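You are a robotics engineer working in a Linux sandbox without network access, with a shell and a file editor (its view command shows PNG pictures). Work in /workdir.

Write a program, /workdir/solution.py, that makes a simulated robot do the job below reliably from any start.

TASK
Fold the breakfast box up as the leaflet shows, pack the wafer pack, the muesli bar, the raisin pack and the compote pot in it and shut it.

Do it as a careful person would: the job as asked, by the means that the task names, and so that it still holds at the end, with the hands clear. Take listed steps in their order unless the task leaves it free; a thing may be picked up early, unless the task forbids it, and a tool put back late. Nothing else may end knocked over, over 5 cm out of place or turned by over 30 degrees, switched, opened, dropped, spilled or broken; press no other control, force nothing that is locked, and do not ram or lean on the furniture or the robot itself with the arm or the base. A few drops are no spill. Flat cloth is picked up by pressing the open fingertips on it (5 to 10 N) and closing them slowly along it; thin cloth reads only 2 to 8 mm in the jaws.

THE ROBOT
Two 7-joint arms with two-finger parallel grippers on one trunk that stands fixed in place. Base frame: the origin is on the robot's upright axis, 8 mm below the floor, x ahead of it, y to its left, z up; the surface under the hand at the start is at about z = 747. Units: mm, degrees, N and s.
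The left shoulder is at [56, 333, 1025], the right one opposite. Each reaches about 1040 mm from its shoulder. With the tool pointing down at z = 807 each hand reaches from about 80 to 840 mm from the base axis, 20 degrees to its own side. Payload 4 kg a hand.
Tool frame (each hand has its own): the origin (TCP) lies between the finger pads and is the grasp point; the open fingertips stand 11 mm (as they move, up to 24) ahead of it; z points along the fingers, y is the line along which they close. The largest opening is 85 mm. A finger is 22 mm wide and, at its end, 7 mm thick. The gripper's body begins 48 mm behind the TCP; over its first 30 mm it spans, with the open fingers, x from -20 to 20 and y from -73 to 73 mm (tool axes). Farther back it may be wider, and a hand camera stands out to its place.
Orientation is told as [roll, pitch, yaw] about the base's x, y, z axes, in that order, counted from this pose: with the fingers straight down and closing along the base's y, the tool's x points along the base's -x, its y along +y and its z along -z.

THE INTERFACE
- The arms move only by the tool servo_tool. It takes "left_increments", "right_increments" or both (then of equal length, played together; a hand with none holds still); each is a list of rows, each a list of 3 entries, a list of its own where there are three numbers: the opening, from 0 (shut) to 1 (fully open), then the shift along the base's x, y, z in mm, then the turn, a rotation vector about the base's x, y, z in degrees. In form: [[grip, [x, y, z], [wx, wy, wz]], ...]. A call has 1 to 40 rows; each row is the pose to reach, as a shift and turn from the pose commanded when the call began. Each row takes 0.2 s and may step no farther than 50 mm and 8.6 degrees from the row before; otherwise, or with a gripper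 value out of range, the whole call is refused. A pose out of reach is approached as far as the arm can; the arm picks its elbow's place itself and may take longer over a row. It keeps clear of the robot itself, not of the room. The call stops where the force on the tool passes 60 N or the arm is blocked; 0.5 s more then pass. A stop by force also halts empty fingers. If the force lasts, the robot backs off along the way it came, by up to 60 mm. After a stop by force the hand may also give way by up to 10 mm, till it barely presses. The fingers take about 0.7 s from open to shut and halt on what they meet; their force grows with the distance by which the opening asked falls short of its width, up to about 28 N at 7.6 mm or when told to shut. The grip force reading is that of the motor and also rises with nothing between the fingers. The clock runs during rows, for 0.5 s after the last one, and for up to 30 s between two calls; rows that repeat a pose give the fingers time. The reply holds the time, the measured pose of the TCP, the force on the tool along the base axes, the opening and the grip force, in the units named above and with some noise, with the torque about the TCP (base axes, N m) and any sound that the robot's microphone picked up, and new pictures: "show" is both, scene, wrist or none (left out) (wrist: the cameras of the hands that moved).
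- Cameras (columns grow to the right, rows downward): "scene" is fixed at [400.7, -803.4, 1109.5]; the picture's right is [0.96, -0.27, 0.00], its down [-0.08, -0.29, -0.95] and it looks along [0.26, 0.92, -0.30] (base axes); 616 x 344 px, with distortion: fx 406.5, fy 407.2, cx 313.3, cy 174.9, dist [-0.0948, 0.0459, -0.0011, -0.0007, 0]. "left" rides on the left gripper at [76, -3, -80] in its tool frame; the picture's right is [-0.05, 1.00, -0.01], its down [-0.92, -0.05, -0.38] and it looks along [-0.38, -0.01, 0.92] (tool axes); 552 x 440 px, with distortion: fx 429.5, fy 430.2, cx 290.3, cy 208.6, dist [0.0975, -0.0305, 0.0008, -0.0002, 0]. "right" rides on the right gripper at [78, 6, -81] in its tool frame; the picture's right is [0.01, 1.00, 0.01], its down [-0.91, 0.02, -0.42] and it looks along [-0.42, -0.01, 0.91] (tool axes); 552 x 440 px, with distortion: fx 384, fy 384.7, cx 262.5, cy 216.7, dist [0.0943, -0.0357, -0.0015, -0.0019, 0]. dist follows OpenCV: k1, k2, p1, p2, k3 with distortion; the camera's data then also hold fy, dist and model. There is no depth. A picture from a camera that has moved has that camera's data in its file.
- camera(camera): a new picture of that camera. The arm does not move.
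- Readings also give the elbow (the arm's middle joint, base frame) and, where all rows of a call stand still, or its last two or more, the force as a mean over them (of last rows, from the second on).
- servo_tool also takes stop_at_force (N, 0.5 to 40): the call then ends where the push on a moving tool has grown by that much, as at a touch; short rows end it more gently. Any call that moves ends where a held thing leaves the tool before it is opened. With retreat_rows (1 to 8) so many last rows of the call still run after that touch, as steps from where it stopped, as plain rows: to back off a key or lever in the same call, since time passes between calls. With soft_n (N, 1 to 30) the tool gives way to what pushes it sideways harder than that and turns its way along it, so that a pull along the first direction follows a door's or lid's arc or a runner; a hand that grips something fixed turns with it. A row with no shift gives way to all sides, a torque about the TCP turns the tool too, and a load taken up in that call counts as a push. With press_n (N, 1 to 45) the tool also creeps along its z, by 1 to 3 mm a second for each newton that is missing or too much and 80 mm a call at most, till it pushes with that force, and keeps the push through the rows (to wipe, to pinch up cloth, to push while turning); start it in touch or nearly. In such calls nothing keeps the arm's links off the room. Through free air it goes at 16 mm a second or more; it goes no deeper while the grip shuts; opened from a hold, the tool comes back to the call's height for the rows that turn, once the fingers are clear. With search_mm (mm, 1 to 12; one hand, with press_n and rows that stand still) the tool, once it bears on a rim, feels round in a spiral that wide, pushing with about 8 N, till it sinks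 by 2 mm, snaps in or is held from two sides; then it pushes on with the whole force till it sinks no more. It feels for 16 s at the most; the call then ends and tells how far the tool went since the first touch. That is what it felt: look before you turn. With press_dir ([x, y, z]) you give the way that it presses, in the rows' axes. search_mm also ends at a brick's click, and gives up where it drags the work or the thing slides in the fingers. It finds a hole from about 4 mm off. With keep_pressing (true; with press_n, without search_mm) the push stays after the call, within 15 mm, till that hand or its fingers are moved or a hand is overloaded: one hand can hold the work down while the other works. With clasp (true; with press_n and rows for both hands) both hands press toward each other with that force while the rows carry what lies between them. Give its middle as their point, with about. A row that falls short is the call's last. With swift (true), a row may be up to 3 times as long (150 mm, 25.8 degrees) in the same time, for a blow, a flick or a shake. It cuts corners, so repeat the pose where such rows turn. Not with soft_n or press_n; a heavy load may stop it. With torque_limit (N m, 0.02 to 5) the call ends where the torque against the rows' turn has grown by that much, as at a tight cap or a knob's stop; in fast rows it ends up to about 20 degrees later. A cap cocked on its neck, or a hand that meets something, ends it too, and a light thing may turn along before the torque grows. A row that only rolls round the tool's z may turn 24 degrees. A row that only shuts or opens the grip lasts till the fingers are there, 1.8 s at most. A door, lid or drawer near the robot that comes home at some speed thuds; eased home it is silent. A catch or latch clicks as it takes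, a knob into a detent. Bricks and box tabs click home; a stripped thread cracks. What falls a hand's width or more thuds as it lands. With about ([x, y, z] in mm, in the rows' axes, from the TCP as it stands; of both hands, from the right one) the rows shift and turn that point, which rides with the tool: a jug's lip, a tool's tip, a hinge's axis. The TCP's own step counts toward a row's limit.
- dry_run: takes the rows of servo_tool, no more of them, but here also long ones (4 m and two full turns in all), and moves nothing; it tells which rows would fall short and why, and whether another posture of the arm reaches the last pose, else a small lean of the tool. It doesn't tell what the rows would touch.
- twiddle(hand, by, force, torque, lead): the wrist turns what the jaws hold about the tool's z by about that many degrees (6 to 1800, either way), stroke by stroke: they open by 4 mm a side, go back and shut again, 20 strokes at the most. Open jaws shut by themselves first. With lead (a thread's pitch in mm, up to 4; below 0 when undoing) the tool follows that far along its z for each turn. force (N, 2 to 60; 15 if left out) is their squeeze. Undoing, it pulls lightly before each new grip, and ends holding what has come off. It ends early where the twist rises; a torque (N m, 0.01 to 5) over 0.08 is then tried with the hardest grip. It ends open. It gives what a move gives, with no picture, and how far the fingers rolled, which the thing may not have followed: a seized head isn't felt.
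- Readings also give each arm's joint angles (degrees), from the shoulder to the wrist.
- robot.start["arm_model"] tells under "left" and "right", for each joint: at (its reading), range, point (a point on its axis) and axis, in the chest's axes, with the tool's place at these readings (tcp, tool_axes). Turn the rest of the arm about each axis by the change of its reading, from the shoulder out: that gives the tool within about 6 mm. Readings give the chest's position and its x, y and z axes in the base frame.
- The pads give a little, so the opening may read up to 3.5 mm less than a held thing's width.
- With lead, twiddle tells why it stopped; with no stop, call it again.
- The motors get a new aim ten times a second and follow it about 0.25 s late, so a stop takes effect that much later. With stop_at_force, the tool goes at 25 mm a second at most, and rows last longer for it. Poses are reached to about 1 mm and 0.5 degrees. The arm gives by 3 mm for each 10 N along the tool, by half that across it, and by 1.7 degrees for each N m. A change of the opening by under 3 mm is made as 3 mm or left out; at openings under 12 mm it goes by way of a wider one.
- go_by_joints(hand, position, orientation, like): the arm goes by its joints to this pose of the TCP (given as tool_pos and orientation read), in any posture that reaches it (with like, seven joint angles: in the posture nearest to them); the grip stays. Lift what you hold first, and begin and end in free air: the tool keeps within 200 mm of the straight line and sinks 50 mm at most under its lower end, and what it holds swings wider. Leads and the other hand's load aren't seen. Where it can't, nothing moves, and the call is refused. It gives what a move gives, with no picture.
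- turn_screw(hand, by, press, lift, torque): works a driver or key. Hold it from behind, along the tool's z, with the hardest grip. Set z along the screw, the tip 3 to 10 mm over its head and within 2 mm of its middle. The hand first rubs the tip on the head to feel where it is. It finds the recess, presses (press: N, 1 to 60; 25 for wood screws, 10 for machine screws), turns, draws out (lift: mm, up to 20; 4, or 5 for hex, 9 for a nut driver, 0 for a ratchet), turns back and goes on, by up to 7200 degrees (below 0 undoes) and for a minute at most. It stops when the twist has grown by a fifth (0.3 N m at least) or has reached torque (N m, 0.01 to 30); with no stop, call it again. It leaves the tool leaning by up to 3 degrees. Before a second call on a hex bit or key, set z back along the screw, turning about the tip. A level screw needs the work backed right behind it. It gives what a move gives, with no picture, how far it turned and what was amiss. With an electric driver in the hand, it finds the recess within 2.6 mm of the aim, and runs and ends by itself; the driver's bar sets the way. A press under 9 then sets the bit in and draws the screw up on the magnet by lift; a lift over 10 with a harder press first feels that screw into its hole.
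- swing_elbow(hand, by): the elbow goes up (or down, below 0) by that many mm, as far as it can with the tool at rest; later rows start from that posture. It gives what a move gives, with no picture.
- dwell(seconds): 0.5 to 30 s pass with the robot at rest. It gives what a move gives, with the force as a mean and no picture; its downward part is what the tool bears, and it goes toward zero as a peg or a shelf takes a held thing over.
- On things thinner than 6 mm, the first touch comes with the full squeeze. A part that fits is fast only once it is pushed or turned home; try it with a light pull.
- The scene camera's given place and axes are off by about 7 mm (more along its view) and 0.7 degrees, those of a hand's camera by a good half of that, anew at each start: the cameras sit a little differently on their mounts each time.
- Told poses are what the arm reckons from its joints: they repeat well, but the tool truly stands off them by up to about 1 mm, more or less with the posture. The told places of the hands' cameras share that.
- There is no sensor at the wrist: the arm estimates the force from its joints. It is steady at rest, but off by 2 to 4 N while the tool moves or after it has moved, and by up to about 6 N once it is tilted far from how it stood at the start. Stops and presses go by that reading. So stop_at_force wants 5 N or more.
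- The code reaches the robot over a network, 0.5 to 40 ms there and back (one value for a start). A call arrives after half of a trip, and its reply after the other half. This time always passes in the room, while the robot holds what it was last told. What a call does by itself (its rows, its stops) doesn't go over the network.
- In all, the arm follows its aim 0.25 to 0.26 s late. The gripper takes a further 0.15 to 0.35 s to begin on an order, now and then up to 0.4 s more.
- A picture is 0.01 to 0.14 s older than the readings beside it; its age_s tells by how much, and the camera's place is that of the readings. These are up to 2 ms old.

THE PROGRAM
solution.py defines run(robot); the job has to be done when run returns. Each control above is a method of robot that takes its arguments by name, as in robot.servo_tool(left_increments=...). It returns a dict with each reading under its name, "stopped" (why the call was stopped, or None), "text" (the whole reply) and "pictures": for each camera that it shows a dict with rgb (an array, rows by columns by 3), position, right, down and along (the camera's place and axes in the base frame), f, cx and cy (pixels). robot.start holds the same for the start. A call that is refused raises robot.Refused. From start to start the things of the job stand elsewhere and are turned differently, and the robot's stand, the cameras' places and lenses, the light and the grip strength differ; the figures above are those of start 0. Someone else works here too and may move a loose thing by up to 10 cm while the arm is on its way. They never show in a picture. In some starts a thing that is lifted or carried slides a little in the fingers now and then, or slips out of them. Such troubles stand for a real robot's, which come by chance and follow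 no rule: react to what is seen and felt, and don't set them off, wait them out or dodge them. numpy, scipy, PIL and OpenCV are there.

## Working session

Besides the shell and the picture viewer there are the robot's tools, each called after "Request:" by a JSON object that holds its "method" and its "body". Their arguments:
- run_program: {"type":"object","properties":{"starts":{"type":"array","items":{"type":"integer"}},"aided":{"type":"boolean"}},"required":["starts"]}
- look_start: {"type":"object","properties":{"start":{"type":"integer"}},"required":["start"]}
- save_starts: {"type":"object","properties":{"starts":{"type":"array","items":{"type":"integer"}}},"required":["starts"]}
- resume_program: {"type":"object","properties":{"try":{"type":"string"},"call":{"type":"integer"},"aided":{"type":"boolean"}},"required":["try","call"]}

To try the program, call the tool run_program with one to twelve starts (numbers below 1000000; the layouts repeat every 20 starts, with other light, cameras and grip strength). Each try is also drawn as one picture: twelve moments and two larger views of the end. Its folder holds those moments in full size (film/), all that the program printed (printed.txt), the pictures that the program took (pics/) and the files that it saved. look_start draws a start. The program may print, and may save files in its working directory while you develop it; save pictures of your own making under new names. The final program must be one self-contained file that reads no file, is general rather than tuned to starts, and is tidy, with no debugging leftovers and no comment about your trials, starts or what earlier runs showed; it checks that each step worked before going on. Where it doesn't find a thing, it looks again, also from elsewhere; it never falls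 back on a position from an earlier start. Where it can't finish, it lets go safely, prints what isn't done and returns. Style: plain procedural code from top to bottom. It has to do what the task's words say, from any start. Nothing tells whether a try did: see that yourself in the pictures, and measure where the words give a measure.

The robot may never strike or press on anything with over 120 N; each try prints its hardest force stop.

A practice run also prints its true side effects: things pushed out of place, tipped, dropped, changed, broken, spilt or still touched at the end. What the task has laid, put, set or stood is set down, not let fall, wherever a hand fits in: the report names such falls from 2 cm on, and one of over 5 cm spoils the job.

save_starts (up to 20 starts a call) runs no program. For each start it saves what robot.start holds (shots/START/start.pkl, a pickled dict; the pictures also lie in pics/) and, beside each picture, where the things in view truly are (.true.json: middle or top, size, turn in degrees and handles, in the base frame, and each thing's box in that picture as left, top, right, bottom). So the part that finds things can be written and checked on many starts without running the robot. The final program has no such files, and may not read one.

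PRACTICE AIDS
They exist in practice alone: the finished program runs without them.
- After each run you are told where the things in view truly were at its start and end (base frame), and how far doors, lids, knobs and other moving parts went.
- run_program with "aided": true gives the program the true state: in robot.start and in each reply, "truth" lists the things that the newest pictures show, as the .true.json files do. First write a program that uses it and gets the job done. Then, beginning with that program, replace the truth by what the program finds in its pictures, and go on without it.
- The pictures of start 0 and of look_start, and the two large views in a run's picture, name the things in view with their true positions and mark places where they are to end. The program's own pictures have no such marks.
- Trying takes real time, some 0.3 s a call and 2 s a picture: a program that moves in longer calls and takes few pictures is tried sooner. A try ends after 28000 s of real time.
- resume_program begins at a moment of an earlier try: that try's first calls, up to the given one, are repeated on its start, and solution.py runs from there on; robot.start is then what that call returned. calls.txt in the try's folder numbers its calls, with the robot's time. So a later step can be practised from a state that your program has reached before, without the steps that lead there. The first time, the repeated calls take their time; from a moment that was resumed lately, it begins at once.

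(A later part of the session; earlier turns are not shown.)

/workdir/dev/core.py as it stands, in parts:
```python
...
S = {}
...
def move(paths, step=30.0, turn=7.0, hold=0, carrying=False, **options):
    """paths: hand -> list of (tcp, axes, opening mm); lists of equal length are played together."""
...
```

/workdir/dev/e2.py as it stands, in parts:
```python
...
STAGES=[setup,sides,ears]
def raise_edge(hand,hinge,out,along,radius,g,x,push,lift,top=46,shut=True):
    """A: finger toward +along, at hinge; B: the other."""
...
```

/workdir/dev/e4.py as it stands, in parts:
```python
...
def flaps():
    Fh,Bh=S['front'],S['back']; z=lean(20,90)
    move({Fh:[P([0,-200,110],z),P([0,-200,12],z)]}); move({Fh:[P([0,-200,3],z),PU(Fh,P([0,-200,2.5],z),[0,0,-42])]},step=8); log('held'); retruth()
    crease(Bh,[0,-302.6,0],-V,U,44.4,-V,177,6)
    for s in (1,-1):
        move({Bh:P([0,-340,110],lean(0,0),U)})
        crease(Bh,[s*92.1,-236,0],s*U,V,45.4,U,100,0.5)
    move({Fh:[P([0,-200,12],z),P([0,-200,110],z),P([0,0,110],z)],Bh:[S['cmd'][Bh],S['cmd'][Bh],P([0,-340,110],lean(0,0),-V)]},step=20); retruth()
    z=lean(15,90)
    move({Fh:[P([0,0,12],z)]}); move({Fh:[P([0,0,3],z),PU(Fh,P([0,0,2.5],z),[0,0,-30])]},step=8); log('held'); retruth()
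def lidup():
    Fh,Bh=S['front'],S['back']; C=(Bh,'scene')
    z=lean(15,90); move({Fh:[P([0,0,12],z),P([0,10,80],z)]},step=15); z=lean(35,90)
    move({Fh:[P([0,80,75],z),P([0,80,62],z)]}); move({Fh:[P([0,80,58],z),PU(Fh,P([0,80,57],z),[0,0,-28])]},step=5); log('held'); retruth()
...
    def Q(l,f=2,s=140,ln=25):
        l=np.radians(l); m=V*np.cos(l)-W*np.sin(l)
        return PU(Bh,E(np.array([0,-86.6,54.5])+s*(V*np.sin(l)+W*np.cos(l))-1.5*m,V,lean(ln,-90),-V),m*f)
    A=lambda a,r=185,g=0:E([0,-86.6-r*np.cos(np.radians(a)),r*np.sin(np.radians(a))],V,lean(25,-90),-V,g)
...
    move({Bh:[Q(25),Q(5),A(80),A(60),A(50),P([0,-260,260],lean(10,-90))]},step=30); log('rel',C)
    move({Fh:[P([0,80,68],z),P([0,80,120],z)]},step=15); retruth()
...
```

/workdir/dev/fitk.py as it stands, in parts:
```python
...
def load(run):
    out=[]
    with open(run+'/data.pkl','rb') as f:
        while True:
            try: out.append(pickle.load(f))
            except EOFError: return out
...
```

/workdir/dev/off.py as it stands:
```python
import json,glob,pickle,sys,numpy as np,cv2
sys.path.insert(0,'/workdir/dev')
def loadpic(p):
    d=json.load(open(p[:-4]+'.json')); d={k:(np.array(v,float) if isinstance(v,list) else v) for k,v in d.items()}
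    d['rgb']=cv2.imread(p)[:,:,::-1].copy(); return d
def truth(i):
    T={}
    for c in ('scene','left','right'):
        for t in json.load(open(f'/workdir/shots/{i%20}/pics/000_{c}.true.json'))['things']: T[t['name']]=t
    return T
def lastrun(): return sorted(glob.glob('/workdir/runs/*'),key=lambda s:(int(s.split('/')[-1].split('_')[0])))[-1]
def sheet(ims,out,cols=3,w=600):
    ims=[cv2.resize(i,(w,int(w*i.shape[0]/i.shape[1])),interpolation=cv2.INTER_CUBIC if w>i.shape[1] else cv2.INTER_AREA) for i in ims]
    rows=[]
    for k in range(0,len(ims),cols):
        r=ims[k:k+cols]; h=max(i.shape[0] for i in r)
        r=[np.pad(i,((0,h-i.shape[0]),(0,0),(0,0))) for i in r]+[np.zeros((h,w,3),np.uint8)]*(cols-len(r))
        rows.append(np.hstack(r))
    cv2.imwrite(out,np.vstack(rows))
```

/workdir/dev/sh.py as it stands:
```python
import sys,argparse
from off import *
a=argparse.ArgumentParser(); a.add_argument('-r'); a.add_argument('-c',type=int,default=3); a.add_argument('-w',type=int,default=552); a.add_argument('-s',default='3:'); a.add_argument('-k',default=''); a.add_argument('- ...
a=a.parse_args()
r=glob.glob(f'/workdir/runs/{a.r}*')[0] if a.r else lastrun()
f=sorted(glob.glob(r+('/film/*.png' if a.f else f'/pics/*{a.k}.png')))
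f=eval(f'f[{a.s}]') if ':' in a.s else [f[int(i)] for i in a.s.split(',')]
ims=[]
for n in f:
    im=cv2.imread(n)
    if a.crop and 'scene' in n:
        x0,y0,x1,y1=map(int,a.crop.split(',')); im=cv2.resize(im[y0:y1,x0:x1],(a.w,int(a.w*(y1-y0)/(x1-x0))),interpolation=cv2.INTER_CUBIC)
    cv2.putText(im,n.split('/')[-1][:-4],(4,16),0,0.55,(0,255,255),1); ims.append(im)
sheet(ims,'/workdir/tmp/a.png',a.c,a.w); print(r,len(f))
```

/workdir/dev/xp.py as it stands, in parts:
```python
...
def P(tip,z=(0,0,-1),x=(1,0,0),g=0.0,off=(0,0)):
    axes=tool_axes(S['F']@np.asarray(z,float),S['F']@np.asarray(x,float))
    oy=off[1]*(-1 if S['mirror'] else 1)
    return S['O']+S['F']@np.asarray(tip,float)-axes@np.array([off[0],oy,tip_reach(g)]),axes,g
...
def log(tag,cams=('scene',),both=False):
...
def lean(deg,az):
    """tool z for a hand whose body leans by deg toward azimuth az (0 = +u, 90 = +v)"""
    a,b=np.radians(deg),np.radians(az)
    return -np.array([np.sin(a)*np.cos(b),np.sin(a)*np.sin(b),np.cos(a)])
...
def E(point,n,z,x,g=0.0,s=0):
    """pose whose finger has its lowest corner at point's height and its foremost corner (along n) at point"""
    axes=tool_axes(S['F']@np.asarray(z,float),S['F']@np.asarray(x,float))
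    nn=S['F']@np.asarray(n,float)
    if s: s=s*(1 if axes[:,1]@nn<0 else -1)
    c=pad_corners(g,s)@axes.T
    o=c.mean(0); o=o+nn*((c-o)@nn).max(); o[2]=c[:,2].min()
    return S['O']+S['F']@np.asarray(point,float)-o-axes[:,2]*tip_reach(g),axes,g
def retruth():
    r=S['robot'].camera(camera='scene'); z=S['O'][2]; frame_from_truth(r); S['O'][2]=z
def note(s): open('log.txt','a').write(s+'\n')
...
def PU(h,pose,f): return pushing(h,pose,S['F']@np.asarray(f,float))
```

Request:
{"method": "resume_program", "body": {"try": "032_start11", "call": 245, "aided": true}}

```text
start 11: the program ran to its end; ended at 322 s after 16 calls; force stops 0; side effects: bb box roll is still touched; picture: runs/034_start11/film.png
truly, at the start (base frame, mm): breakfast box middle [405.0, -5.0, 742.0], turned 174.0 degrees; wafer pack middle [370.0, 458.0, 752.0], turned -25.0 degrees; breakfast box inside top [405.0, -6.0, 743.0], turned 174.0 degrees; muesli bar middle [555.0, 366.0, 750.0], turned 61.0 degrees; raisin pack middle [431.0, -482.0, 750.0], turned 74.0 degrees; compote pot middle [517.0, -421.0, 753.0], turned 38.0 degrees; breakfast box left lid wing middle [494.0, -239.0, 742.0], turned to 0.0 degrees (shut 90.0, open 0.0); breakfast box left back ear middle [516.0, -129.0, 742.0], turned to 0.0 degrees (shut 90.0, open 0.0); breakfast box inner wall middle [422.0, 167.0, 742.0], turned to -0.0 degrees (shut 90.0, open 0.0); breakfast box wall top middle [419.0, 138.0, 742.0], turned to -0.0 degrees (shut 90.0, open 0.0); breakfast box left front ear middle [539.0, 95.0, 742.0], turned to -0.0 degrees (shut 90.0, open 0.0); breakfast box front wall middle [416.0, 108.0, 742.0], turned to -0.0 degrees (shut 90.0, open 0.0); breakfast box lid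 middle [383.0, -225.0, 742.0], turned to 0.0 degrees (shut 90.0, open 0.0); breakfast box back wall middle [394.0, -117.0, 742.0], turned to -0.0 degrees (shut 90.0, open 0.0); breakfast box left side middle [527.0, -17.0, 742.0], turned to 0.0 degrees (shut 90.0, open 0.0); breakfast box lid flap middle [372.0, -328.0, 742.0], turned to 0.0 degrees (shut 90.0, open 0.0)
truly, at the end (base frame, mm): breakfast box middle [491.0, 21.0, 742.0], turned 174.0 degrees; wafer pack middle [370.0, 458.0, 752.0], turned -25.0 degrees; breakfast box inside top [491.0, 19.0, 743.0], turned 174.0 degrees; muesli bar middle [555.0, 366.0, 750.0], turned 61.0 degrees; breakfast box wall top middle [500.0, 104.0, 795.0], turned to 93.7 degrees (shut 90.0, open 0.0); breakfast box front wall middle [500.0, 107.0, 768.0], turned to 89.5 degrees (shut 90.0, open 0.0); breakfast box inner wall middle [499.0, 100.0, 768.0], turned to 85.5 degrees (shut 90.0, open 0.0); breakfast box left front ear middle [567.0, 97.0, 768.0], turned to 89.6 degrees (shut 90.0, open 0.0); breakfast box right front ear middle [433.0, 111.0, 768.0], turned to 89.6 degrees (shut 90.0, open 0.0); breakfast box left side middle [587.0, 11.0, 768.0], turned to 89.6 degrees (shut 90.0, open 0.0); breakfast box right side middle [395.0, 31.0, 768.0], turned to 89.6 degrees (shut 90.0, open 0.0); breakfast box right back ear middle [415.0, -58.0, 769.0], turned to 83.9 degrees (shut 90.0, open 0.0); breakfast box left back ear middle [549.0, -73.0, 769.0], turned to 82.8 degrees (shut 90.0, open 0.0); breakfast box back wall middle [479.0, -92.0, 744.0], turned to 3.9 degrees (shut 90.0, open 0.0); breakfast box lid middle [468.0, -193.0, 778.0], turned to 19.3 degrees (shut 90.0, open 0.0); breakfast box left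 lid wing middle [572.0, -200.0, 794.0], turned to 54.1 degrees (shut 90.0, open 0.0)
truly, parts that move: breakfast box left lid wing turns from 90 (shut) to 0 (open) degrees: 0 at the start, 0 to 54.2 on the way, 54.1 at the end; breakfast box left back ear turns from 90 (shut) to 0 (open) degrees: 0 at the start, 0 to 82.8 on the way, 82.8 at the end; breakfast box inner wall turns from 90 (shut) to 0 (open) degrees: -0 at the start, -0 to 92 on the way, 85.5 at the end; breakfast box wall top turns from 90 (shut) to 0 (open) degrees: -0 at the start, -0 to 93.7 on the way, 93.7 at the end; breakfast box left front ear turns from 90 (shut) to 0 (open) degrees: -0 at the start, -0 to 89.6 on the way, 89.6 at the end; breakfast box front wall turns from 90 (shut) to 0 (open) degrees: -0 at the start, -0 to 89.6 on the way, 89.5 at the end; breakfast box lid turns from 90 (shut) to 0 (open) degrees: 0 at the start, 0 to 19.3 on the way, 19.3 at the end; breakfast box back wall turns from 90 (shut) to 0 (open) degrees: -0 at the start, -0 to 3.9 on the way, 3.9 at the end
```

```bash
cd /workdir && ./L
```

```text
held t=293 l[1.2, 79.3, 55.8] F[2.3, 0.1, 29.8] o0.0 Top=91 In=89 box[-2.1, 0.8, 1.5] 0
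press t=296 r[0.5, -316.7, -0.0] F[-0.8, -10.1, 3.7] o35.9
swap t=299 r[-2.1, -316.0, 4.6] F[-0.3, -6.4, -1.3] o35.5 Lid=2 box[-0.1, 1.0, 1.5] 0
up t=307 r[-0.7, -6.8, 166.5] F[0.4, -1.1, -0.6] o0.0 Top=94 In=86 Bw=4 Lid=19 box[-0.1, 1.0, 1.5] 0
Traceback (most recent call last):
  File "solution.py", line 444, in run
    try: f()
         ~^^
  File "solution.py", line 388, in lidup
    move({Bh:[A(20,208,36),A(30,198,20),A(42,190),A(55),A(70),A(85),Q(10),Q(25),Q(40)]},step=20); S['robot'].dwell(seconds=15); log('up',C); assert S['ang']['Bw']>30
                                                                                                                                                    ^^^^^^^^^^^^^^^^^
AssertionError
```

```bash
cd /workdir && python3 - <<'E'
s=open('dev/e4.py').read()
s=s.replace("44.4,-V,177,6)","44.4,-V,100,0.5)").replace("45.4,U,100,0.5)","45.4,U,175,4)")
s=s[:s.index("def lidup")]+"STAGES+=[seat,shift,flaps]\n"
open('dev/e4.py','w').write(s)
open('dev/e5.py','w').write('''
def VB(v,w,ln,g,f=(0,0,0),k=1):
    a=np.radians(ln); e=V*np.cos(a)+W*np.sin(a)
    return PU(S['back'],P(np.array([0,v,w])+k*e*g/2,lean(ln,-90),U,g),f)
def VL(l,f=(0,6,-2),g=80,w=38):
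    h=54.5+1.5*np.tan(np.radians(l/2))-w
    return VB(-88.1,w,90-l+np.degrees(np.arcsin(h*np.sin(np.radians(l))/g)),g,f)
def lidup():
    Fh,Bh=S['front'],S['back']; C=(Bh,'scene')
    raise_edge(Bh,[21,-86.6,0],-V,U,217.5,36,-V,10,1,top=14)
    A=lambda a,r,g=0,ln=35,x=-V:E([0,-86.6-r*np.cos(np.radians(a)),r*np.sin(np.radians(a))],V,lean(ln,-90),x,g)
    move({Bh:[A(20,208,36,25),A(30,196,20),A(42,182),A(55,168),A(70,155)]},step=20); log('arc',C); assert S['ang']['Bw']>15
    move({Bh:[A(70,150,0,50,U),VB(-125,112,72,80,k=-1)]},step=20); log('rolled',C)
    move({Bh:VB(-88.1,38,72,80,(0,6,0))},step=8); S['robot'].dwell(seconds=5); log('up',C)
    move({Bh:[VB(-150,38,72,80),VB(-260,38,72,40)]},step=20); log('rel',C)
    z=lean(15,90); move({Fh:[P([0,0,12],z),P([0,10,120],z)]},step=15); retruth()
def close():
    Fh,Bh=S['front'],S['back']; C=(Bh,Fh,'scene')
    T=lambda v,w,n=0:PU(Fh,E([0,v,w],-V,lean(42,90),U),[0,-n,0])
    move({Fh:[T(110,100),T(100,30),T(88.6,30)]})
    move({Bh:[VB(-200,38,72,80),VB(-125,38,72,80)]},step=20);move({Bh:VB(-88.1,38,72,80,(0,6,0))},step=8); log('up',C)
    move({Bh:[VL(l) for l in (30,45,60)]},turn=4); log('60',C)
    move({Fh:[T(115,40),T(115,125),T(88,118)]},step=20); log('atflap',C)
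    move({Fh:[T(82,100,2),T(76,84,4),T(67,72,6)],Bh:[VL(62),VL(66),VL(70)]},step=6); log('70',C)
    move({Fh:T(71,59,7),Bh:VL(79,(0,7,-6))},step=4); log('79',C)
    move({Fh:[T(90,62),T(95,105),T(55,105)]},step=15); log('off',C)
    move({Fh:PU(Fh,E([0,62,55],-V,lean(42,90),U),[0,0,-10]),Bh:VL(88)},step=6); log('90',C)
    S['robot'].dwell(seconds=5)
    move({Fh:T(70,120),Bh:VB(-130,100,14,80)},step=10); log('rel',C)
    for i in range(2): S['robot'].dwell(seconds=15); log('end',C)
    note(str(S['ang']))
STAGES+=[lidup,close]
''')
E
./B e2 e3 e4 e5 -r 030 shift
```

```text
try 030_start11 call 184
```

Request:
{"method": "resume_program", "body": {"try": "030_start11", "call": 184, "aided": true}}

```text
start 11: the program ran to its end; ended at 305 s after 70 calls; force stops 0; side effects: bb box is still touched; picture: runs/035_start11/film.png
truly, at the start (base frame, mm): breakfast box middle [405.0, -5.0, 742.0], turned 174.0 degrees; wafer pack middle [370.0, 458.0, 752.0], turned -25.0 degrees; breakfast box inside top [405.0, -6.0, 743.0], turned 174.0 degrees; muesli bar middle [555.0, 366.0, 750.0], turned 61.0 degrees; raisin pack middle [431.0, -482.0, 750.0], turned 74.0 degrees; compote pot middle [517.0, -421.0, 753.0], turned 38.0 degrees; breakfast box left lid wing middle [494.0, -239.0, 742.0], turned to 0.0 degrees (shut 90.0, open 0.0); breakfast box left back ear middle [516.0, -129.0, 742.0], turned to 0.0 degrees (shut 90.0, open 0.0); breakfast box inner wall middle [422.0, 167.0, 742.0], turned to -0.0 degrees (shut 90.0, open 0.0); breakfast box wall top middle [419.0, 138.0, 742.0], turned to -0.0 degrees (shut 90.0, open 0.0); breakfast box left front ear middle [539.0, 95.0, 742.0], turned to -0.0 degrees (shut 90.0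, open 0.0); breakfast box front wall middle [416.0, 108.0, 742.0], turned to -0.0 degrees (shut 90.0, open 0.0); breakfast box lid middle [383.0, -225.0, 742.0], turned to 0.0 degrees (shut 90.0, open 0.0); breakfast box back wall middle [394.0, -117.0, 742.0], turned to -0.0 degrees (shut 90.0, open 0.0); breakfast box left side middle [527.0, -17.0, 742.0], turned to 0.0 degrees (shut 90.0, open 0.0); breakfast box lid flap middle [372.0, -328.0, 742.0], turned to 0.0 degrees (shut 90.0, open 0.0)
truly, at the end (base frame, mm): breakfast box middle [493.0, 18.0, 742.0], turned 174.0 degrees; wafer pack middle [370.0, 458.0, 752.0], turned -25.0 degrees; breakfast box inside top [493.0, 17.0, 743.0], turned 174.0 degrees; muesli bar middle [555.0, 366.0, 750.0], turned 61.0 degrees; raisin pack middle [431.0, -482.0, 750.0], turned 74.0 degrees; compote pot middle [517.0, -421.0, 753.0], turned 38.0 degrees; breakfast box inner wall middle [501.0, 97.0, 769.0], turned to 92.0 degrees (shut 90.0, open 0.0); breakfast box front wall middle [502.0, 105.0, 768.0], turned to 89.5 degrees (shut 90.0, open 0.0); breakfast box wall top middle [502.0, 101.0, 795.0], turned to 87.3 degrees (shut 90.0, open 0.0); breakfast box left side middle [590.0, 8.0, 768.0], turned to 89.2 degrees (shut 90.0, open 0.0); breakfast box right side middle [397.0, 28.0, 768.0], turned to 89.2 degrees (shut 90.0, open 0.0); breakfast box left front ear middle [569.0, 94.0, 769.0], turned to 89.6 degrees (shut 90.0, open 0.0); breakfast box right front ear middle [435.0, 108.0, 769.0], turned to 89.6 degrees (shut 90.0, open 0.0); breakfast box left back ear middle [552.0, -75.0, 769.0], turned to 82.7 degrees (shut 90.0, open 0.0); breakfast box right back ear middle [417.0, -61.0, 769.0], turned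 to 83.9 degrees (shut 90.0, open 0.0); breakfast box back wall middle [482.0, -94.0, 742.0], turned to 0.1 degrees (shut 90.0, open 0.0)
truly, parts that move: breakfast box left lid wing turns from 90 (shut) to 0 (open) degrees: 0 at the start, 0 to 172 on the way, 100.1 at the end; breakfast box left back ear turns from 90 (shut) to 0 (open) degrees: 0 at the start, 0 to 82.7 on the way, 82.7 at the end; breakfast box inner wall turns from 90 (shut) to 0 (open) degrees: -0 at the start, -0 to 92 on the way, 92 at the end; breakfast box wall top turns from 90 (shut) to 0 (open) degrees: -0 at the start, -0 to 87.3 on the way, 87.3 at the end; breakfast box left front ear turns from 90 (shut) to 0 (open) degrees: -0 at the start, -0 to 89.6 on the way, 89.6 at the end; breakfast box front wall turns from 90 (shut) to 0 (open) degrees: -0 at the start, -0 to 89.5 on the way, 89.5 at the end; breakfast box lid turns from 90 (shut) to 0 (open) degrees: 0 at the start, -0.1 to 0.1 on the way, -0.1 at the end; breakfast box back wall turns from 90 (shut) to 0 (open) degrees: -0 at the start, -0.1 to 0.1 on the way, 0.1 at the end
```

```bash
cd /workdir && ./L
```

```text
held t=224 l[-0.0, -200.6, 2.1] F[1.4, -2.0, 39.5] o0.0 box[0.0, 0.0, 1.5] 0
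press t=228 r[1.4, -360.7, 0.1] F[1.0, -16.6, 4.5] o36.3
swap t=230 r[-0.4, -359.5, 4.3] F[2.4, -11.3, -1.5] o35.9 Fl=10 box[-1.1, 0.9, 1.5] 0
arc t=232 r[-16.8, -340.5, 27.6] F[0.0, -4.1, 0.9] o0.0 Fl=54 box[-1.1, 0.9, 1.5] 0
over t=234 r[-20.8, -307.3, 35.0] F[0.8, -3.7, -0.6] o0.0 Fl=102 box[-1.1, 0.9, 1.5] 0
rel t=238 r[-21.0, -351.7, 82.6] F[0.3, -0.5, -1.9] o0.0 Fl=52 box[-0.1, 1.0, 1.5] 0
press t=246 r[150.5, -234.1, 0.1] F[16.9, 1.6, 5.4] o36.6
swap t=248 r[148.8, -237.0, 3.4] F[11.4, -0.6, 0.1] o36.3 Lw=10 box[-1.1, 0.9, 1.5] 0
arc t=250 r[132.7, -253.7, 26.7] F[7.2, -0.0, 1.1] o0.0 Lw=50 box[-1.1, 0.9, 1.5] 0
over t=253 r[67.9, -256.9, 7.3] F[2.9, 0.1, 9.3] o0.0 Lw=172 box[-1.1, 0.9, 1.5] 0
rel t=262 r[122.2, -256.4, 98.4] F[0.4, -0.1, -0.6] o0.0 Lw=100 box[-1.1, 0.9, 1.5] 0
press t=268 r[-150.7, -233.7, -0.1] F[-14.0, 0.9, 3.4] o36.3
swap t=271 r[-149.2, -236.8, 3.5] F[-10.5, 1.6, -1.2] o35.5 Rw=9 box[-1.1, 0.9, 1.5] 0
arc t=273 r[-131.8, -251.9, 28.2] F[-7.4, 1.3, 1.0] o0.0 Rw=51 box[-1.1, 0.9, 1.5] 0
over t=276 r[-67.0, -256.4, 7.2] F[-1.3, 1.2, 7.5] o0.0 Rw=172 box[-1.1, 0.9, 1.5] 0
rel t=284 r[-121.9, -256.3, 98.5] F[-0.1, -1.2, 0.2] o0.0 Rw=100 box[-0.1, 1.0, 1.5] 0
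held t=292 l[0.6, -1.3, 2.0] F[1.8, -0.7, 30.9] o0.0 box[0.0, 0.0, 1.5] 0
== flaps call 245 t=293.5
press t=296 r[1.4, -312.4, 2.3] F[0.1, -5.3, 6.4] o36.3
swap t=299 r[-1.5, -310.5, 5.6] F[1.1, 0.0, 2.1] o35.9 Fl=0 box[0.0, 0.0, 1.5] 0
arc t=304 r[-0.9, -147.8, 151.7] F[-0.2, -0.8, -1.4] o0.0 box[0.0, 0.0, 1.5] 0
Traceback (most recent call last):
  File "solution.py", line 437, in run
    try: f()
         ~^^
  File "solution.py", line 392, in lidup
    move({Bh:[A(20,208,36,25),A(30,196,20),A(42,182),A(55,168),A(70,155)]},step=20); log('arc',C); assert S['ang']['Bw']>15
                                                                                                          ^^^^^^^^^^^^^^^^^
AssertionError
```

```bash
cd /workdir && python3 - <<'E'
s=open('dev/e5.py').read()
a=s.index("    raise_edge(Bh"); b=s.index("    move({Bh:VB(-88.1,38,72,80,(0,6,0))},step=8); S['robot']")
s=s[:a]+'''    def G(b,l,f,g,at=16):
        a=np.radians(np.cumsum([b,l,f])); L=np.array([53,163,at])
        return VB(-86.6-L@np.cos(a),1.5+L@np.sin(a),90-b-l-f,g,k=0)
    move({Bh:[G(0,0,52,34,110),G(0,0,52,34,22)]},step=20); move({Bh:G(0,0,52,0,20)},hold=2); log('pinch',C)
    move({Bh:[G(b,b*.3,52-b*.4,0,20) for b in (8,16,24,32,40,48,56,65)]},step=20,hold=4); log('lifted',C)
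    move({Bh:G(65,19.5,26,30,20)},hold=3); move({Bh:[G(65,19.5,26,30,65),VB(-260,270,20,0,k=0),VB(-370,120,60,0,k=0),VB(-340,30,68,0,k=0)]},step=25); log('under',C)
    A=lambda a,r,ln=68:VB(-86.6-r*np.cos(np.radians(a)),r*np.sin(np.radians(a)),ln,0,k=0)
    move({Bh:[A(10,185),A(25,175),A(40,165),A(55,150)]},step=20); log('arc',C); assert S['ang']['Bw']>15
    move({Bh:VB(-135,112,72,80,k=-1)},step=8); log('opened',C)
'''+s[b:]
open('dev/e5.py','w').write(s)
E
./B e2 e3 e4 e5 -r 035 flaps
```

```text
try 035_start11 call 245
```

Request:
{"method": "resume_program", "body": {"try": "035_start11", "call": 245, "aided": true}}

```text
start 11: the program ran to its end; ended at 393 s after 71 calls; force stops 0; side effects: none; picture: runs/036_start11/film.png
truly, at the start (base frame, mm): breakfast box middle [405.0, -5.0, 742.0], turned 174.0 degrees; wafer pack middle [370.0, 458.0, 752.0], turned -25.0 degrees; breakfast box inside top [405.0, -6.0, 743.0], turned 174.0 degrees; muesli bar middle [555.0, 366.0, 750.0], turned 61.0 degrees; raisin pack middle [431.0, -482.0, 750.0], turned 74.0 degrees; compote pot middle [517.0, -421.0, 753.0], turned 38.0 degrees; breakfast box left lid wing middle [494.0, -239.0, 742.0], turned to 0.0 degrees (shut 90.0, open 0.0); breakfast box left back ear middle [516.0, -129.0, 742.0], turned to 0.0 degrees (shut 90.0, open 0.0); breakfast box inner wall middle [422.0, 167.0, 742.0], turned to -0.0 degrees (shut 90.0, open 0.0); breakfast box wall top middle [419.0, 138.0, 742.0], turned to -0.0 degrees (shut 90.0, open 0.0); breakfast box left front ear middle [539.0, 95.0, 742.0], turned to -0.0 degrees (shut 90.0, open 0.0); breakfast box front wall middle [416.0, 108.0, 742.0], turned to -0.0 degrees (shut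 90.0, open 0.0); breakfast box lid middle [383.0, -225.0, 742.0], turned to 0.0 degrees (shut 90.0, open 0.0); breakfast box back wall middle [394.0, -117.0, 742.0], turned to -0.0 degrees (shut 90.0, open 0.0); breakfast box left side middle [527.0, -17.0, 742.0], turned to 0.0 degrees (shut 90.0, open 0.0); breakfast box lid flap middle [372.0, -328.0, 742.0], turned to 0.0 degrees (shut 90.0, open 0.0)
truly, at the end (base frame, mm): breakfast box middle [491.0, 29.0, 742.0], turned 175.0 degrees; wafer pack middle [370.0, 458.0, 752.0], turned -25.0 degrees; muesli bar middle [555.0, 366.0, 750.0], turned 61.0 degrees; raisin pack middle [431.0, -482.0, 750.0], turned 74.0 degrees; compote pot middle [517.0, -421.0, 753.0], turned 38.0 degrees; breakfast box wall top middle [499.0, 112.0, 795.0], turned to 87.3 degrees (shut 90.0, open 0.0); breakfast box back wall middle [483.0, -58.0, 768.0], turned to 87.8 degrees (shut 90.0, open 0.0); breakfast box inner wall middle [498.0, 108.0, 769.0], turned to 92.0 degrees (shut 90.0, open 0.0); breakfast box front wall middle [499.0, 115.0, 768.0], turned to 89.5 degrees (shut 90.0, open 0.0); breakfast box lid flap middle [498.0, 104.0, 767.0], turned to 85.5 degrees (shut 90.0, open 0.0); breakfast box left back ear middle [550.0, -60.0, 769.0], turned to 89.7 degrees (shut 90.0, open 0.0); breakfast box lid middle [490.0, 22.0, 792.0], turned to 94.3 degrees (shut 90.0, open 0.0); breakfast box left front ear middle [566.0, 106.0, 769.0], turned to 89.6 degrees (shut 90.0, open 0.0); breakfast box left lid wing middle [578.0, 16.0, 771.0], turned to 99.6 degrees (shut 90.0, open 0.0); breakfast box right lid wing middle [402.0, 33.0, 771.0], turned to 99.7 degrees (shut 90.0, open 0.0); breakfast box left side middle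 [587.0, 20.0, 768.0], turned to 89.6 degrees (shut 90.0, open 0.0)
truly, parts that move: breakfast box left lid wing turns from 90 (shut) to 0 (open) degrees: 0 at the start, 0 to 172 on the way, 99.6 at the end; breakfast box left back ear turns from 90 (shut) to 0 (open) degrees: 0 at the start, 0 to 91.5 on the way, 89.7 at the end; breakfast box inner wall turns from 90 (shut) to 0 (open) degrees: -0 at the start, -0 to 92 on the way, 92 at the end; breakfast box wall top turns from 90 (shut) to 0 (open) degrees: -0 at the start, -0 to 87.3 on the way, 87.3 at the end; breakfast box left front ear turns from 90 (shut) to 0 (open) degrees: -0 at the start, -0 to 89.6 on the way, 89.6 at the end; breakfast box front wall turns from 90 (shut) to 0 (open) degrees: -0 at the start, -0 to 89.5 on the way, 89.5 at the end; breakfast box lid turns from 90 (shut) to 0 (open) degrees: 0 at the start, -2.6 to 94.3 on the way, 94.3 at the end; breakfast box back wall turns from 90 (shut) to 0 (open) degrees: -0 at the start, -0.1 to 90.5 on the way, 87.8 at the end
```

```bash
cd /workdir && ./L
```

```text
pinch t=299 r[-0.9, -314.8, 17.1] F[-0.3, -0.3, -1.6] o3.0 box[0.0, 0.0, 1.5] 0
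lifted t=305 r[-1.6, -117.3, 231.8] F[1.9, -2.3, 2.6] o3.3 Rbe=88 Lbe=88 Bw=72 Fl=29 box[0.0, 0.0, 1.5] 0
under t=313 r[-0.5, -339.9, 30.4] F[-0.2, 0.4, -2.0] o0.0 Rbe=84 Lbe=83 Bw=17 Lid=-3 Fl=50 box[0.0, 0.0, 1.5] 0
arc t=316 r[-0.7, -173.3, 123.3] F[1.8, -1.1, -2.1] o0.0 Rbe=87 Lbe=87 Bw=54 Lid=4 box[0.0, 0.0, 1.5] 0
opened t=318 r[-0.3, -147.6, 74.5] F[0.5, -0.9, -2.4] o80.3 Bw=66 box[0.0, 0.0, 1.5] 0
up t=321 r[-1.5, -75.2, 77.2] F[0.1, -6.1, -2.2] o81.8 Rbe=90 Lbe=90 Bw=90 Lid=21 box[0.0, 0.0, 1.5] 0
rel t=329 r[-1.2, -254.3, 57.3] F[0.7, 0.7, -3.1] o40.3 Rbe=86 Lbe=85 Bw=40 Lid=8 box[0.0, 0.0, 1.5] 0
== lidup call 272 t=332.8
up t=339 r[-1.0, -74.1, 77.2] F[1.7, -1.9, -2.4] o80.7 Rbe=90 Lbe=90 Bw=90 Lid=20 box[-0.1, 1.0, 3.5] 0 tilt1
60 t=341 r[-1.8, -55.6, 64.9] F[0.2, -1.5, -0.6] o81.0 Lid=58 box[-0.2, 2.0, 1.5] 0
atflap t=344 l[0.3, 92.1, 120.9] F[1.2, 1.7, 2.4] o0.0 Fl=60 box[-0.2, 2.0, 1.5] 0
70 t=346 l[-1.4, 68.7, 75.2] F[1.3, 4.4, 0.5] o0.0 r[-1.0, -52.8, 60.1] F[-0.5, -4.3, 1.9] o79.2 Lid=69 Fl=116 box[-1.1, 0.9, 1.5] 1
79 t=348 l[-1.5, 71.3, 60.7] F[1.5, 2.4, -1.2] o0.0 r[-1.1, -49.0, 57.1] F[-2.0, -5.6, 8.4] o80.7 Lid=75 Fl=120 box[-1.2, 1.9, 1.5] 1
off t=350 l[0.5, 58.6, 107.7] F[1.4, 1.2, 0.7] o0.0 Lid=80 Fl=96 box[-1.5, 4.9, 1.5] 0
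90 t=352 l[-0.7, 67.3, 52.6] F[0.4, 0.2, 2.4] o0.0 r[-1.0, -45.8, 49.4] F[0.2, -0.5, -1.3] o81.8 Lbe=92 Bw=89 Lid=93 Fl=87 box[-2.0, 9.8, 1.5] 1
rel t=361 l[-0.0, 74.5, 123.0] F[0.7, -1.0, 0.7] o0.0 r[-0.5, -90.6, 109.5] F[0.5, 0.3, -1.1] o81.0 Lbe=90 Bw=88 Lid=94 Fl=86 box[-2.0, 9.8, 1.5] 1
end t=361 l[-0.0, 74.5, 123.0] F[0.7, -1.0, 0.7] o0.0 r[-0.5, -90.6, 109.5] F[0.5, 0.3, -1.1] o81.0 box[-2.0, 9.8, 1.5] 1
end t=361 l[-0.0, 74.5, 123.0] F[0.7, -1.0, 0.7] o0.0 r[-0.5, -90.6, 109.5] F[0.5, 0.3, -1.1] o81.0 box[-2.0, 9.8, 1.5] 1
{'Rs': 89.6, 'Ls': 89.6, 'Rfe': 89.6, 'Lfe': 89.6, 'Rbe': 89.6, 'Lbe': 89.7, 'Fw': 89.5, 'Top': 87.3, 'In': 92.0, 'Bw': 87.8, 'Rw': 99.7, 'Lw': 99.6, 'Lid': 94.3, 'Fl': 85.5}
== close call 316 t=392.9
```

```bash
cd /workdir && python3 dev/sh.py -k scene -s 2,6,9,12,13,17 -c 3 -w 480 -crop 170,40,430,230
```

```text
/workdir/runs/036_start11 6
```

View /workdir/tmp/a.png

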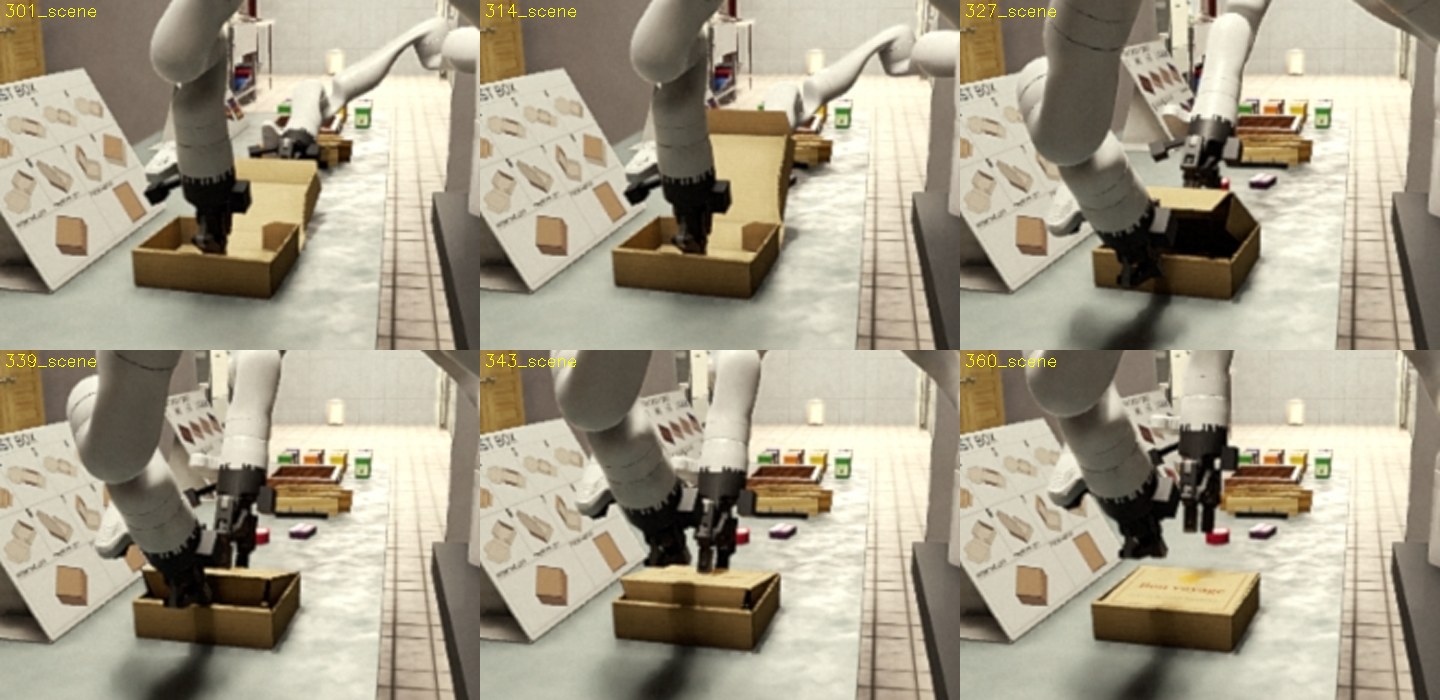

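```bash
cd /workdir && ls tmp | head -50; cat dev/off.py; ls shots/0 shots/0/pics; python3 - <<'E'
import json
t=json.load(open('shots/0/pics/000_scene.true.json')) if __import__('os').path.exists('shots/0/pics/000_scene.true.json') else None
print(str(t)[:1500])
E
```

```text
a.png
b.png
g.py
k.py
m0.png
m1.png
ortho.py
parts.py
tab.py
top.py
import json,glob,pickle,sys,numpy as np,cv2
sys.path.insert(0,'/workdir/dev')
def loadpic(p):
    d=json.load(open(p[:-4]+'.json')); d={k:(np.array(v,float) if isinstance(v,list) else v) for k,v in d.items()}
    d['rgb']=cv2.imread(p)[:,:,::-1].copy(); return d
def truth(i):
    T={}
    for c in ('scene','left','right'):
        for t in json.load(open(f'/workdir/shots/{i%20}/pics/000_{c}.true.json'))['things']: T[t['name']]=t
    return T
def lastrun(): return sorted(glob.glob('/workdir/runs/*'),key=lambda s:(int(s.split('/')[-1].split('_')[0])))[-1]
def sheet(ims,out,cols=3,w=600):
    ims=[cv2.resize(i,(w,int(w*i.shape[0]/i.shape[1])),interpolation=cv2.INTER_CUBIC if w>i.shape[1] else cv2.INTER_AREA) for i in ims]
    rows=[]
    for k in range(0,len(ims),cols):
        r=ims[k:k+cols]; h=max(i.shape[0] for i in r)
        r=[np.pad(i,((0,h-i.shape[0]),(0,0),(0,0))) for i in r]+[np.zeros((h,w,3),np.uint8)]*(cols-len(r))
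        rows.append(np.hstack(r))
    cv2.imwrite(out,np.vstack(rows))
shots/0:
pics
start.pkl

shots/0/pics:
000_left.json
000_left.png
000_left.true.json
000_right.json
000_right.png
000_right.true.json
000_scene.json
000_scene.png
000_scene.true.json
{'time_s': 0.0, 'things': [{'name': 'breakfast box', 'centre': [575.0, 158.0, 749.0], 'size': [193.0, 173.0, 3.0], 'yaw': 160.0, 'tilt': 0, 'foot_top_z': [747.0, 750.0], 'box': [228, 183, 316, 209]}, {'name': 'wafer pack', 'centre': [576.0, 552.0, 759.0], 'size': [96.0, 43.0, 22.0], 'yaw': 95.0, 'tilt': 0, 'foot_top_z': [747.0, 770.0], 'box': [245, 147, 263, 161]}, {'name': 'breakfast box inside', 'top': [575.0, 156.0, 750.0], 'size': [166.0, 136.0], 'yaw': 160.0}, {'name': 'muesli bar', 'centre': [598.0, -304.0, 756.0], 'size': [98.0, 30.0, 17.0], 'yaw': -143.0, 'tilt': 0, 'foot_top_z': [747.0, 765.0], 'box': [321, 270, 372, 316]}, {'name': 'raisin pack', 'centre': [443.0, 451.0, 757.0], 'size': [65.0, 44.0, 19.0], 'yaw': -25.0, 'tilt': 0, 'foot_top_z': [747.0, 766.0], 'box': [203, 160, 228, 171]}, {'name': 'compote pot', 'centre': [802.0, -235.0, 760.0], 'size': [56.0, 56.0, 25.0], 'yaw': 172.0, 'tilt': 0, 'foot_top_z': [747.0, 772.0], 'box': [425, 237, 457, 263]}, {'name': 'breakfast box lid', 'centre': [499.0, -50.0, 749.0], 'moves': 'turns', 'axis': [-0.94, 0.34, 0.0], 'pivot': [527.0, 26.0, 749.0], 'now': 0.0, 'shut_open': [90.0, 0.0], 'box': [200, 215, 307, 255]}, {'name': 'breakfast box right lid wing', 'centre': [392.0, -15.0, 749.0], 'handles': [[373.0, -21.0, 749.0]], 'moves': 'turns', 'axis': [0.34, 0.94, 0.0], 'pivot': [413.0, -19.0, 749.0], 'now': 0.0, 'shut_open': [90.0, 0.0], 'box': [181, 216, 224, 249]}, {'name': 'breakfast box lid flap', 'centre': [464.0, -1
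```

```bash
cd /workdir && cat tmp/top.py tmp/ortho.py; python3 - <<'E'
import sys; sys.path.insert(0,'dev')
from off import *
for i in range(20):
    T=truth(i)
    print(i,[(n,[int(x) for x in t['centre'][:2]],[int(x) for x in t['size']]) for n,t in T.items() if 'size' in t and 'centre' in t and n not in ('breakfast box','wafer pack','muesli bar','raisin pack','compote pot')])
E
```

```text
import sys; sys.path.insert(0,'dev')
from off import *; from core import *
ims=[]
k=0.36
for i in range(20):
    T=truth(i); z=T['breakfast box']['centre'][2]-1.5
    p=loadpic(f'shots/{i}/pics/000_scene.png')
    xs=np.arange(1100,150,-1/k); ys=np.arange(650,-650,-1/k)
    X,Y=np.meshgrid(xs,ys,indexing='ij'); G=np.stack([X,Y,z+0*X],-1)
    uv=project(p,G).astype(np.float32)
    im=cv2.remap(p['rgb'][:,:,::-1],uv[...,0],uv[...,1],cv2.INTER_LINEAR)
    for x in range(200,1100,200): cv2.line(im,(0,int((1100-x)*k)),(999,int((1100-x)*k)),(255,120,0),1); cv2.putText(im,str(x),(0,int((1100-x)*k)),0,0.35,(0,255,255))
    for y in (-333,0,333): cv2.line(im,(int((650-y)*k),0),(int((650-y)*k),999),(255,120,0),1)
    cv2.putText(im,str(i),(430,25),0,0.7,(0,0,255),2)
    ims.append(im)
sheet(ims,'tmp/a.png',4,ims[0].shape[1])
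import sys; sys.path.insert(0,'dev')
from off import *; from core import *
T=truth(0); b=T['breakfast box']; R=rot([0,0,1],b['yaw']); c=np.array(b['centre'])+[0,0,1.4]
k=2.5
xs=np.arange(-170,170,1/k); ys=np.arange(-220,370,1/k)
G=np.stack([*np.meshgrid(xs,ys,indexing='ij'),np.zeros((len(xs),len(ys)))],-1)@R.T+c
out=np.zeros((len(xs),len(ys),3),np.uint8)
for f,lo,hi in (('runs/002_start0/pics/007_right.png',-220,370),('runs/004_start0/pics/010_right.png',70,370),('runs/004_start0/pics/015_left.png',-220,20)):
    p=loadpic(f); uv=project(p,G).astype(np.float32)
    im=cv2.remap(p['rgb'][:,:,::-1],uv[...,0],uv[...,1],cv2.INTER_CUBIC)
    m=(im.max(-1)>50)&(ys[None]>lo)&(ys[None]<hi); out[m]=im[m]
for x in range(-150,151,50): cv2.line(out,(0,int((x+170)*k)),(out.shape[1],int((x+170)*k)),(255,0,0),1); cv2.putText(out,str(x),(2,int((x+170)*k)-2),0,0.5,(255,255,255))
for y in range(-200,351,50): cv2.line(out,(int((y+220)*k),0),(int((y+220)*k),out.shape[0]),(255,0,0),1); cv2.putText(out,str(y),(int((y+220)*k)+2,14),0,0.5,(255,255,255))
cv2.imwrite('tmp/b.png',out)
0 []
1 []
2 []
3 []
4 []
5 []
6 []
7 []
8 []
9 []
10 []
11 []
12 []
13 []
14 []
15 []
16 []
17 []
18 []
19 []
```

```bash
cd /workdir && python3 - <<'E'
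import sys; sys.path.insert(0,'dev')
from off import *
for i in range(20):
    s=pickle.load(open(f'shots/{i}/start.pkl','rb')); b=truth(i)['breakfast box']
    print(i,[np.round(s[h+'_tool_pos']).astype(int).tolist()+np.round(s[h+'_orientation']).astype(int).tolist() for h in('left','right')],b['centre'],b['yaw'],[round(s['pictures'][h]['f']) for h in ('left','right')])
print(s['arm_model']['left']['range'])
E
python3 tmp/top.py
```

```text
0 [[321, 715, 1030, 0, 0, 0], [456, -62, 992, 0, 0, 0]] [575.0, 158.0, 749.0] 160.0 [430, 384]
1 [[483, 250, 1085, 0, 0, 0], [504, -206, 1036, 0, 0, 0]] [554.0, 64.0, 745.0] 177.0 [430, 373]
2 [[514, 177, 982, 0, 0, 0], [485, -246, 1024, 0, 0, 0]] [620.0, -56.0, 733.0] 1.0 [350, 370]
3 [[507, 197, 1009, 0, 0, 0], [510, -188, 1042, 0, 0, 0]] [610.0, 12.0, 738.0] 175.0 [351, 352]
4 [[488, 238, 993, 0, 0, 0], [517, -168, 991, 0, 0, 0]] [564.0, 110.0, 734.0] -173.0 [395, 354]
5 [[502, 209, 1032, 0, 0, 0], [494, -224, 977, 0, 0, 0]] [601.0, 32.0, 744.0] 159.0 [355, 371]
6 [[519, 161, 1038, 0, 0, 0], [487, -241, 1055, 0, 0, 0]] [523.0, -23.0, 733.0] -166.0 [361, 380]
7 [[414, 200, 1076, 0, 0, 0], [442, -128, 1077, 0, 0, 0]] [570.0, 115.0, 740.0] 145.0 [375, 420]
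8 [[513, 177, 971, 0, 0, 0], [417, -193, 1073, 0, 0, 0]] [460.0, 101.0, 739.0] 166.0 [382, 401]
9 [[495, 225, 1053, 0, 0, 0], [437, -140, 1048, 0, 0, 0]] [581.0, -32.0, 734.0] 171.0 [361, 405]
10 [[533, 221, 1006, 0, 0, 0], [509, -191, 1008, 0, 0, 0]] [465.0, -18.0, 748.0] 180.0 [465, 370]
11 [[506, 198, 987, 0, 0, 0], [506, -199, 989, 0, 0, 0]] [405.0, -5.0, 742.0] 174.0 [367, 413]
12 [[532, 109, 1008, 0, 0, 0], [480, -257, 1068, 0, 0, 0]] [499.0, 10.0, 745.0] 148.0 [450, 376]
13 [[510, 188, 1026, 0, 0, 0], [508, -193, 998, 0, 0, 0]] [585.0, -26.0, 750.0] -151.0 [443, 367]
14 [[487, 242, 1074, 0, 0, 0], [448, -100, 1073, 0, 0, 0]] [625.0, 19.0, 741.0] 6.0 [348, 372]
15 [[490, 234, 979, 0, 0, 0], [517, -167, 1015, 0, 0, 0]] [673.0, 116.0, 732.0] 130.0 [424, 415]
16 [[528, 124, 1024, 0, 0, 0], [463, -284, 1058, 0, 0, 0]] [491.0, -156.0, 737.0] 28.0 [349, 446]
17 [[511, 184, 1036, 0, 0, 0], [523, -320, 982, 0, 0, 0]] [605.0, -75.0, 746.0] 171.0 [439, 405]
18 [[442, 126, 1049, 0, 0, 0], [505, -200, 1009, 0, 0, 0]] [518.0, 2.0, 737.0] -156.0 [396, 444]
19 [[459, 292, 1074, 0, 0, 0], [517, -166, 977, 0, 0, 0]] [547.0, 88.0, 739.0] 154.0 [372, 398]
[[-175.0, 175.0], [-126.0, 126.0], [-175.0, 175.0], [2.0, 145.0], [-175.0, 175.0], [-117.0, 117.0], [-175.0, 175.0]]
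```

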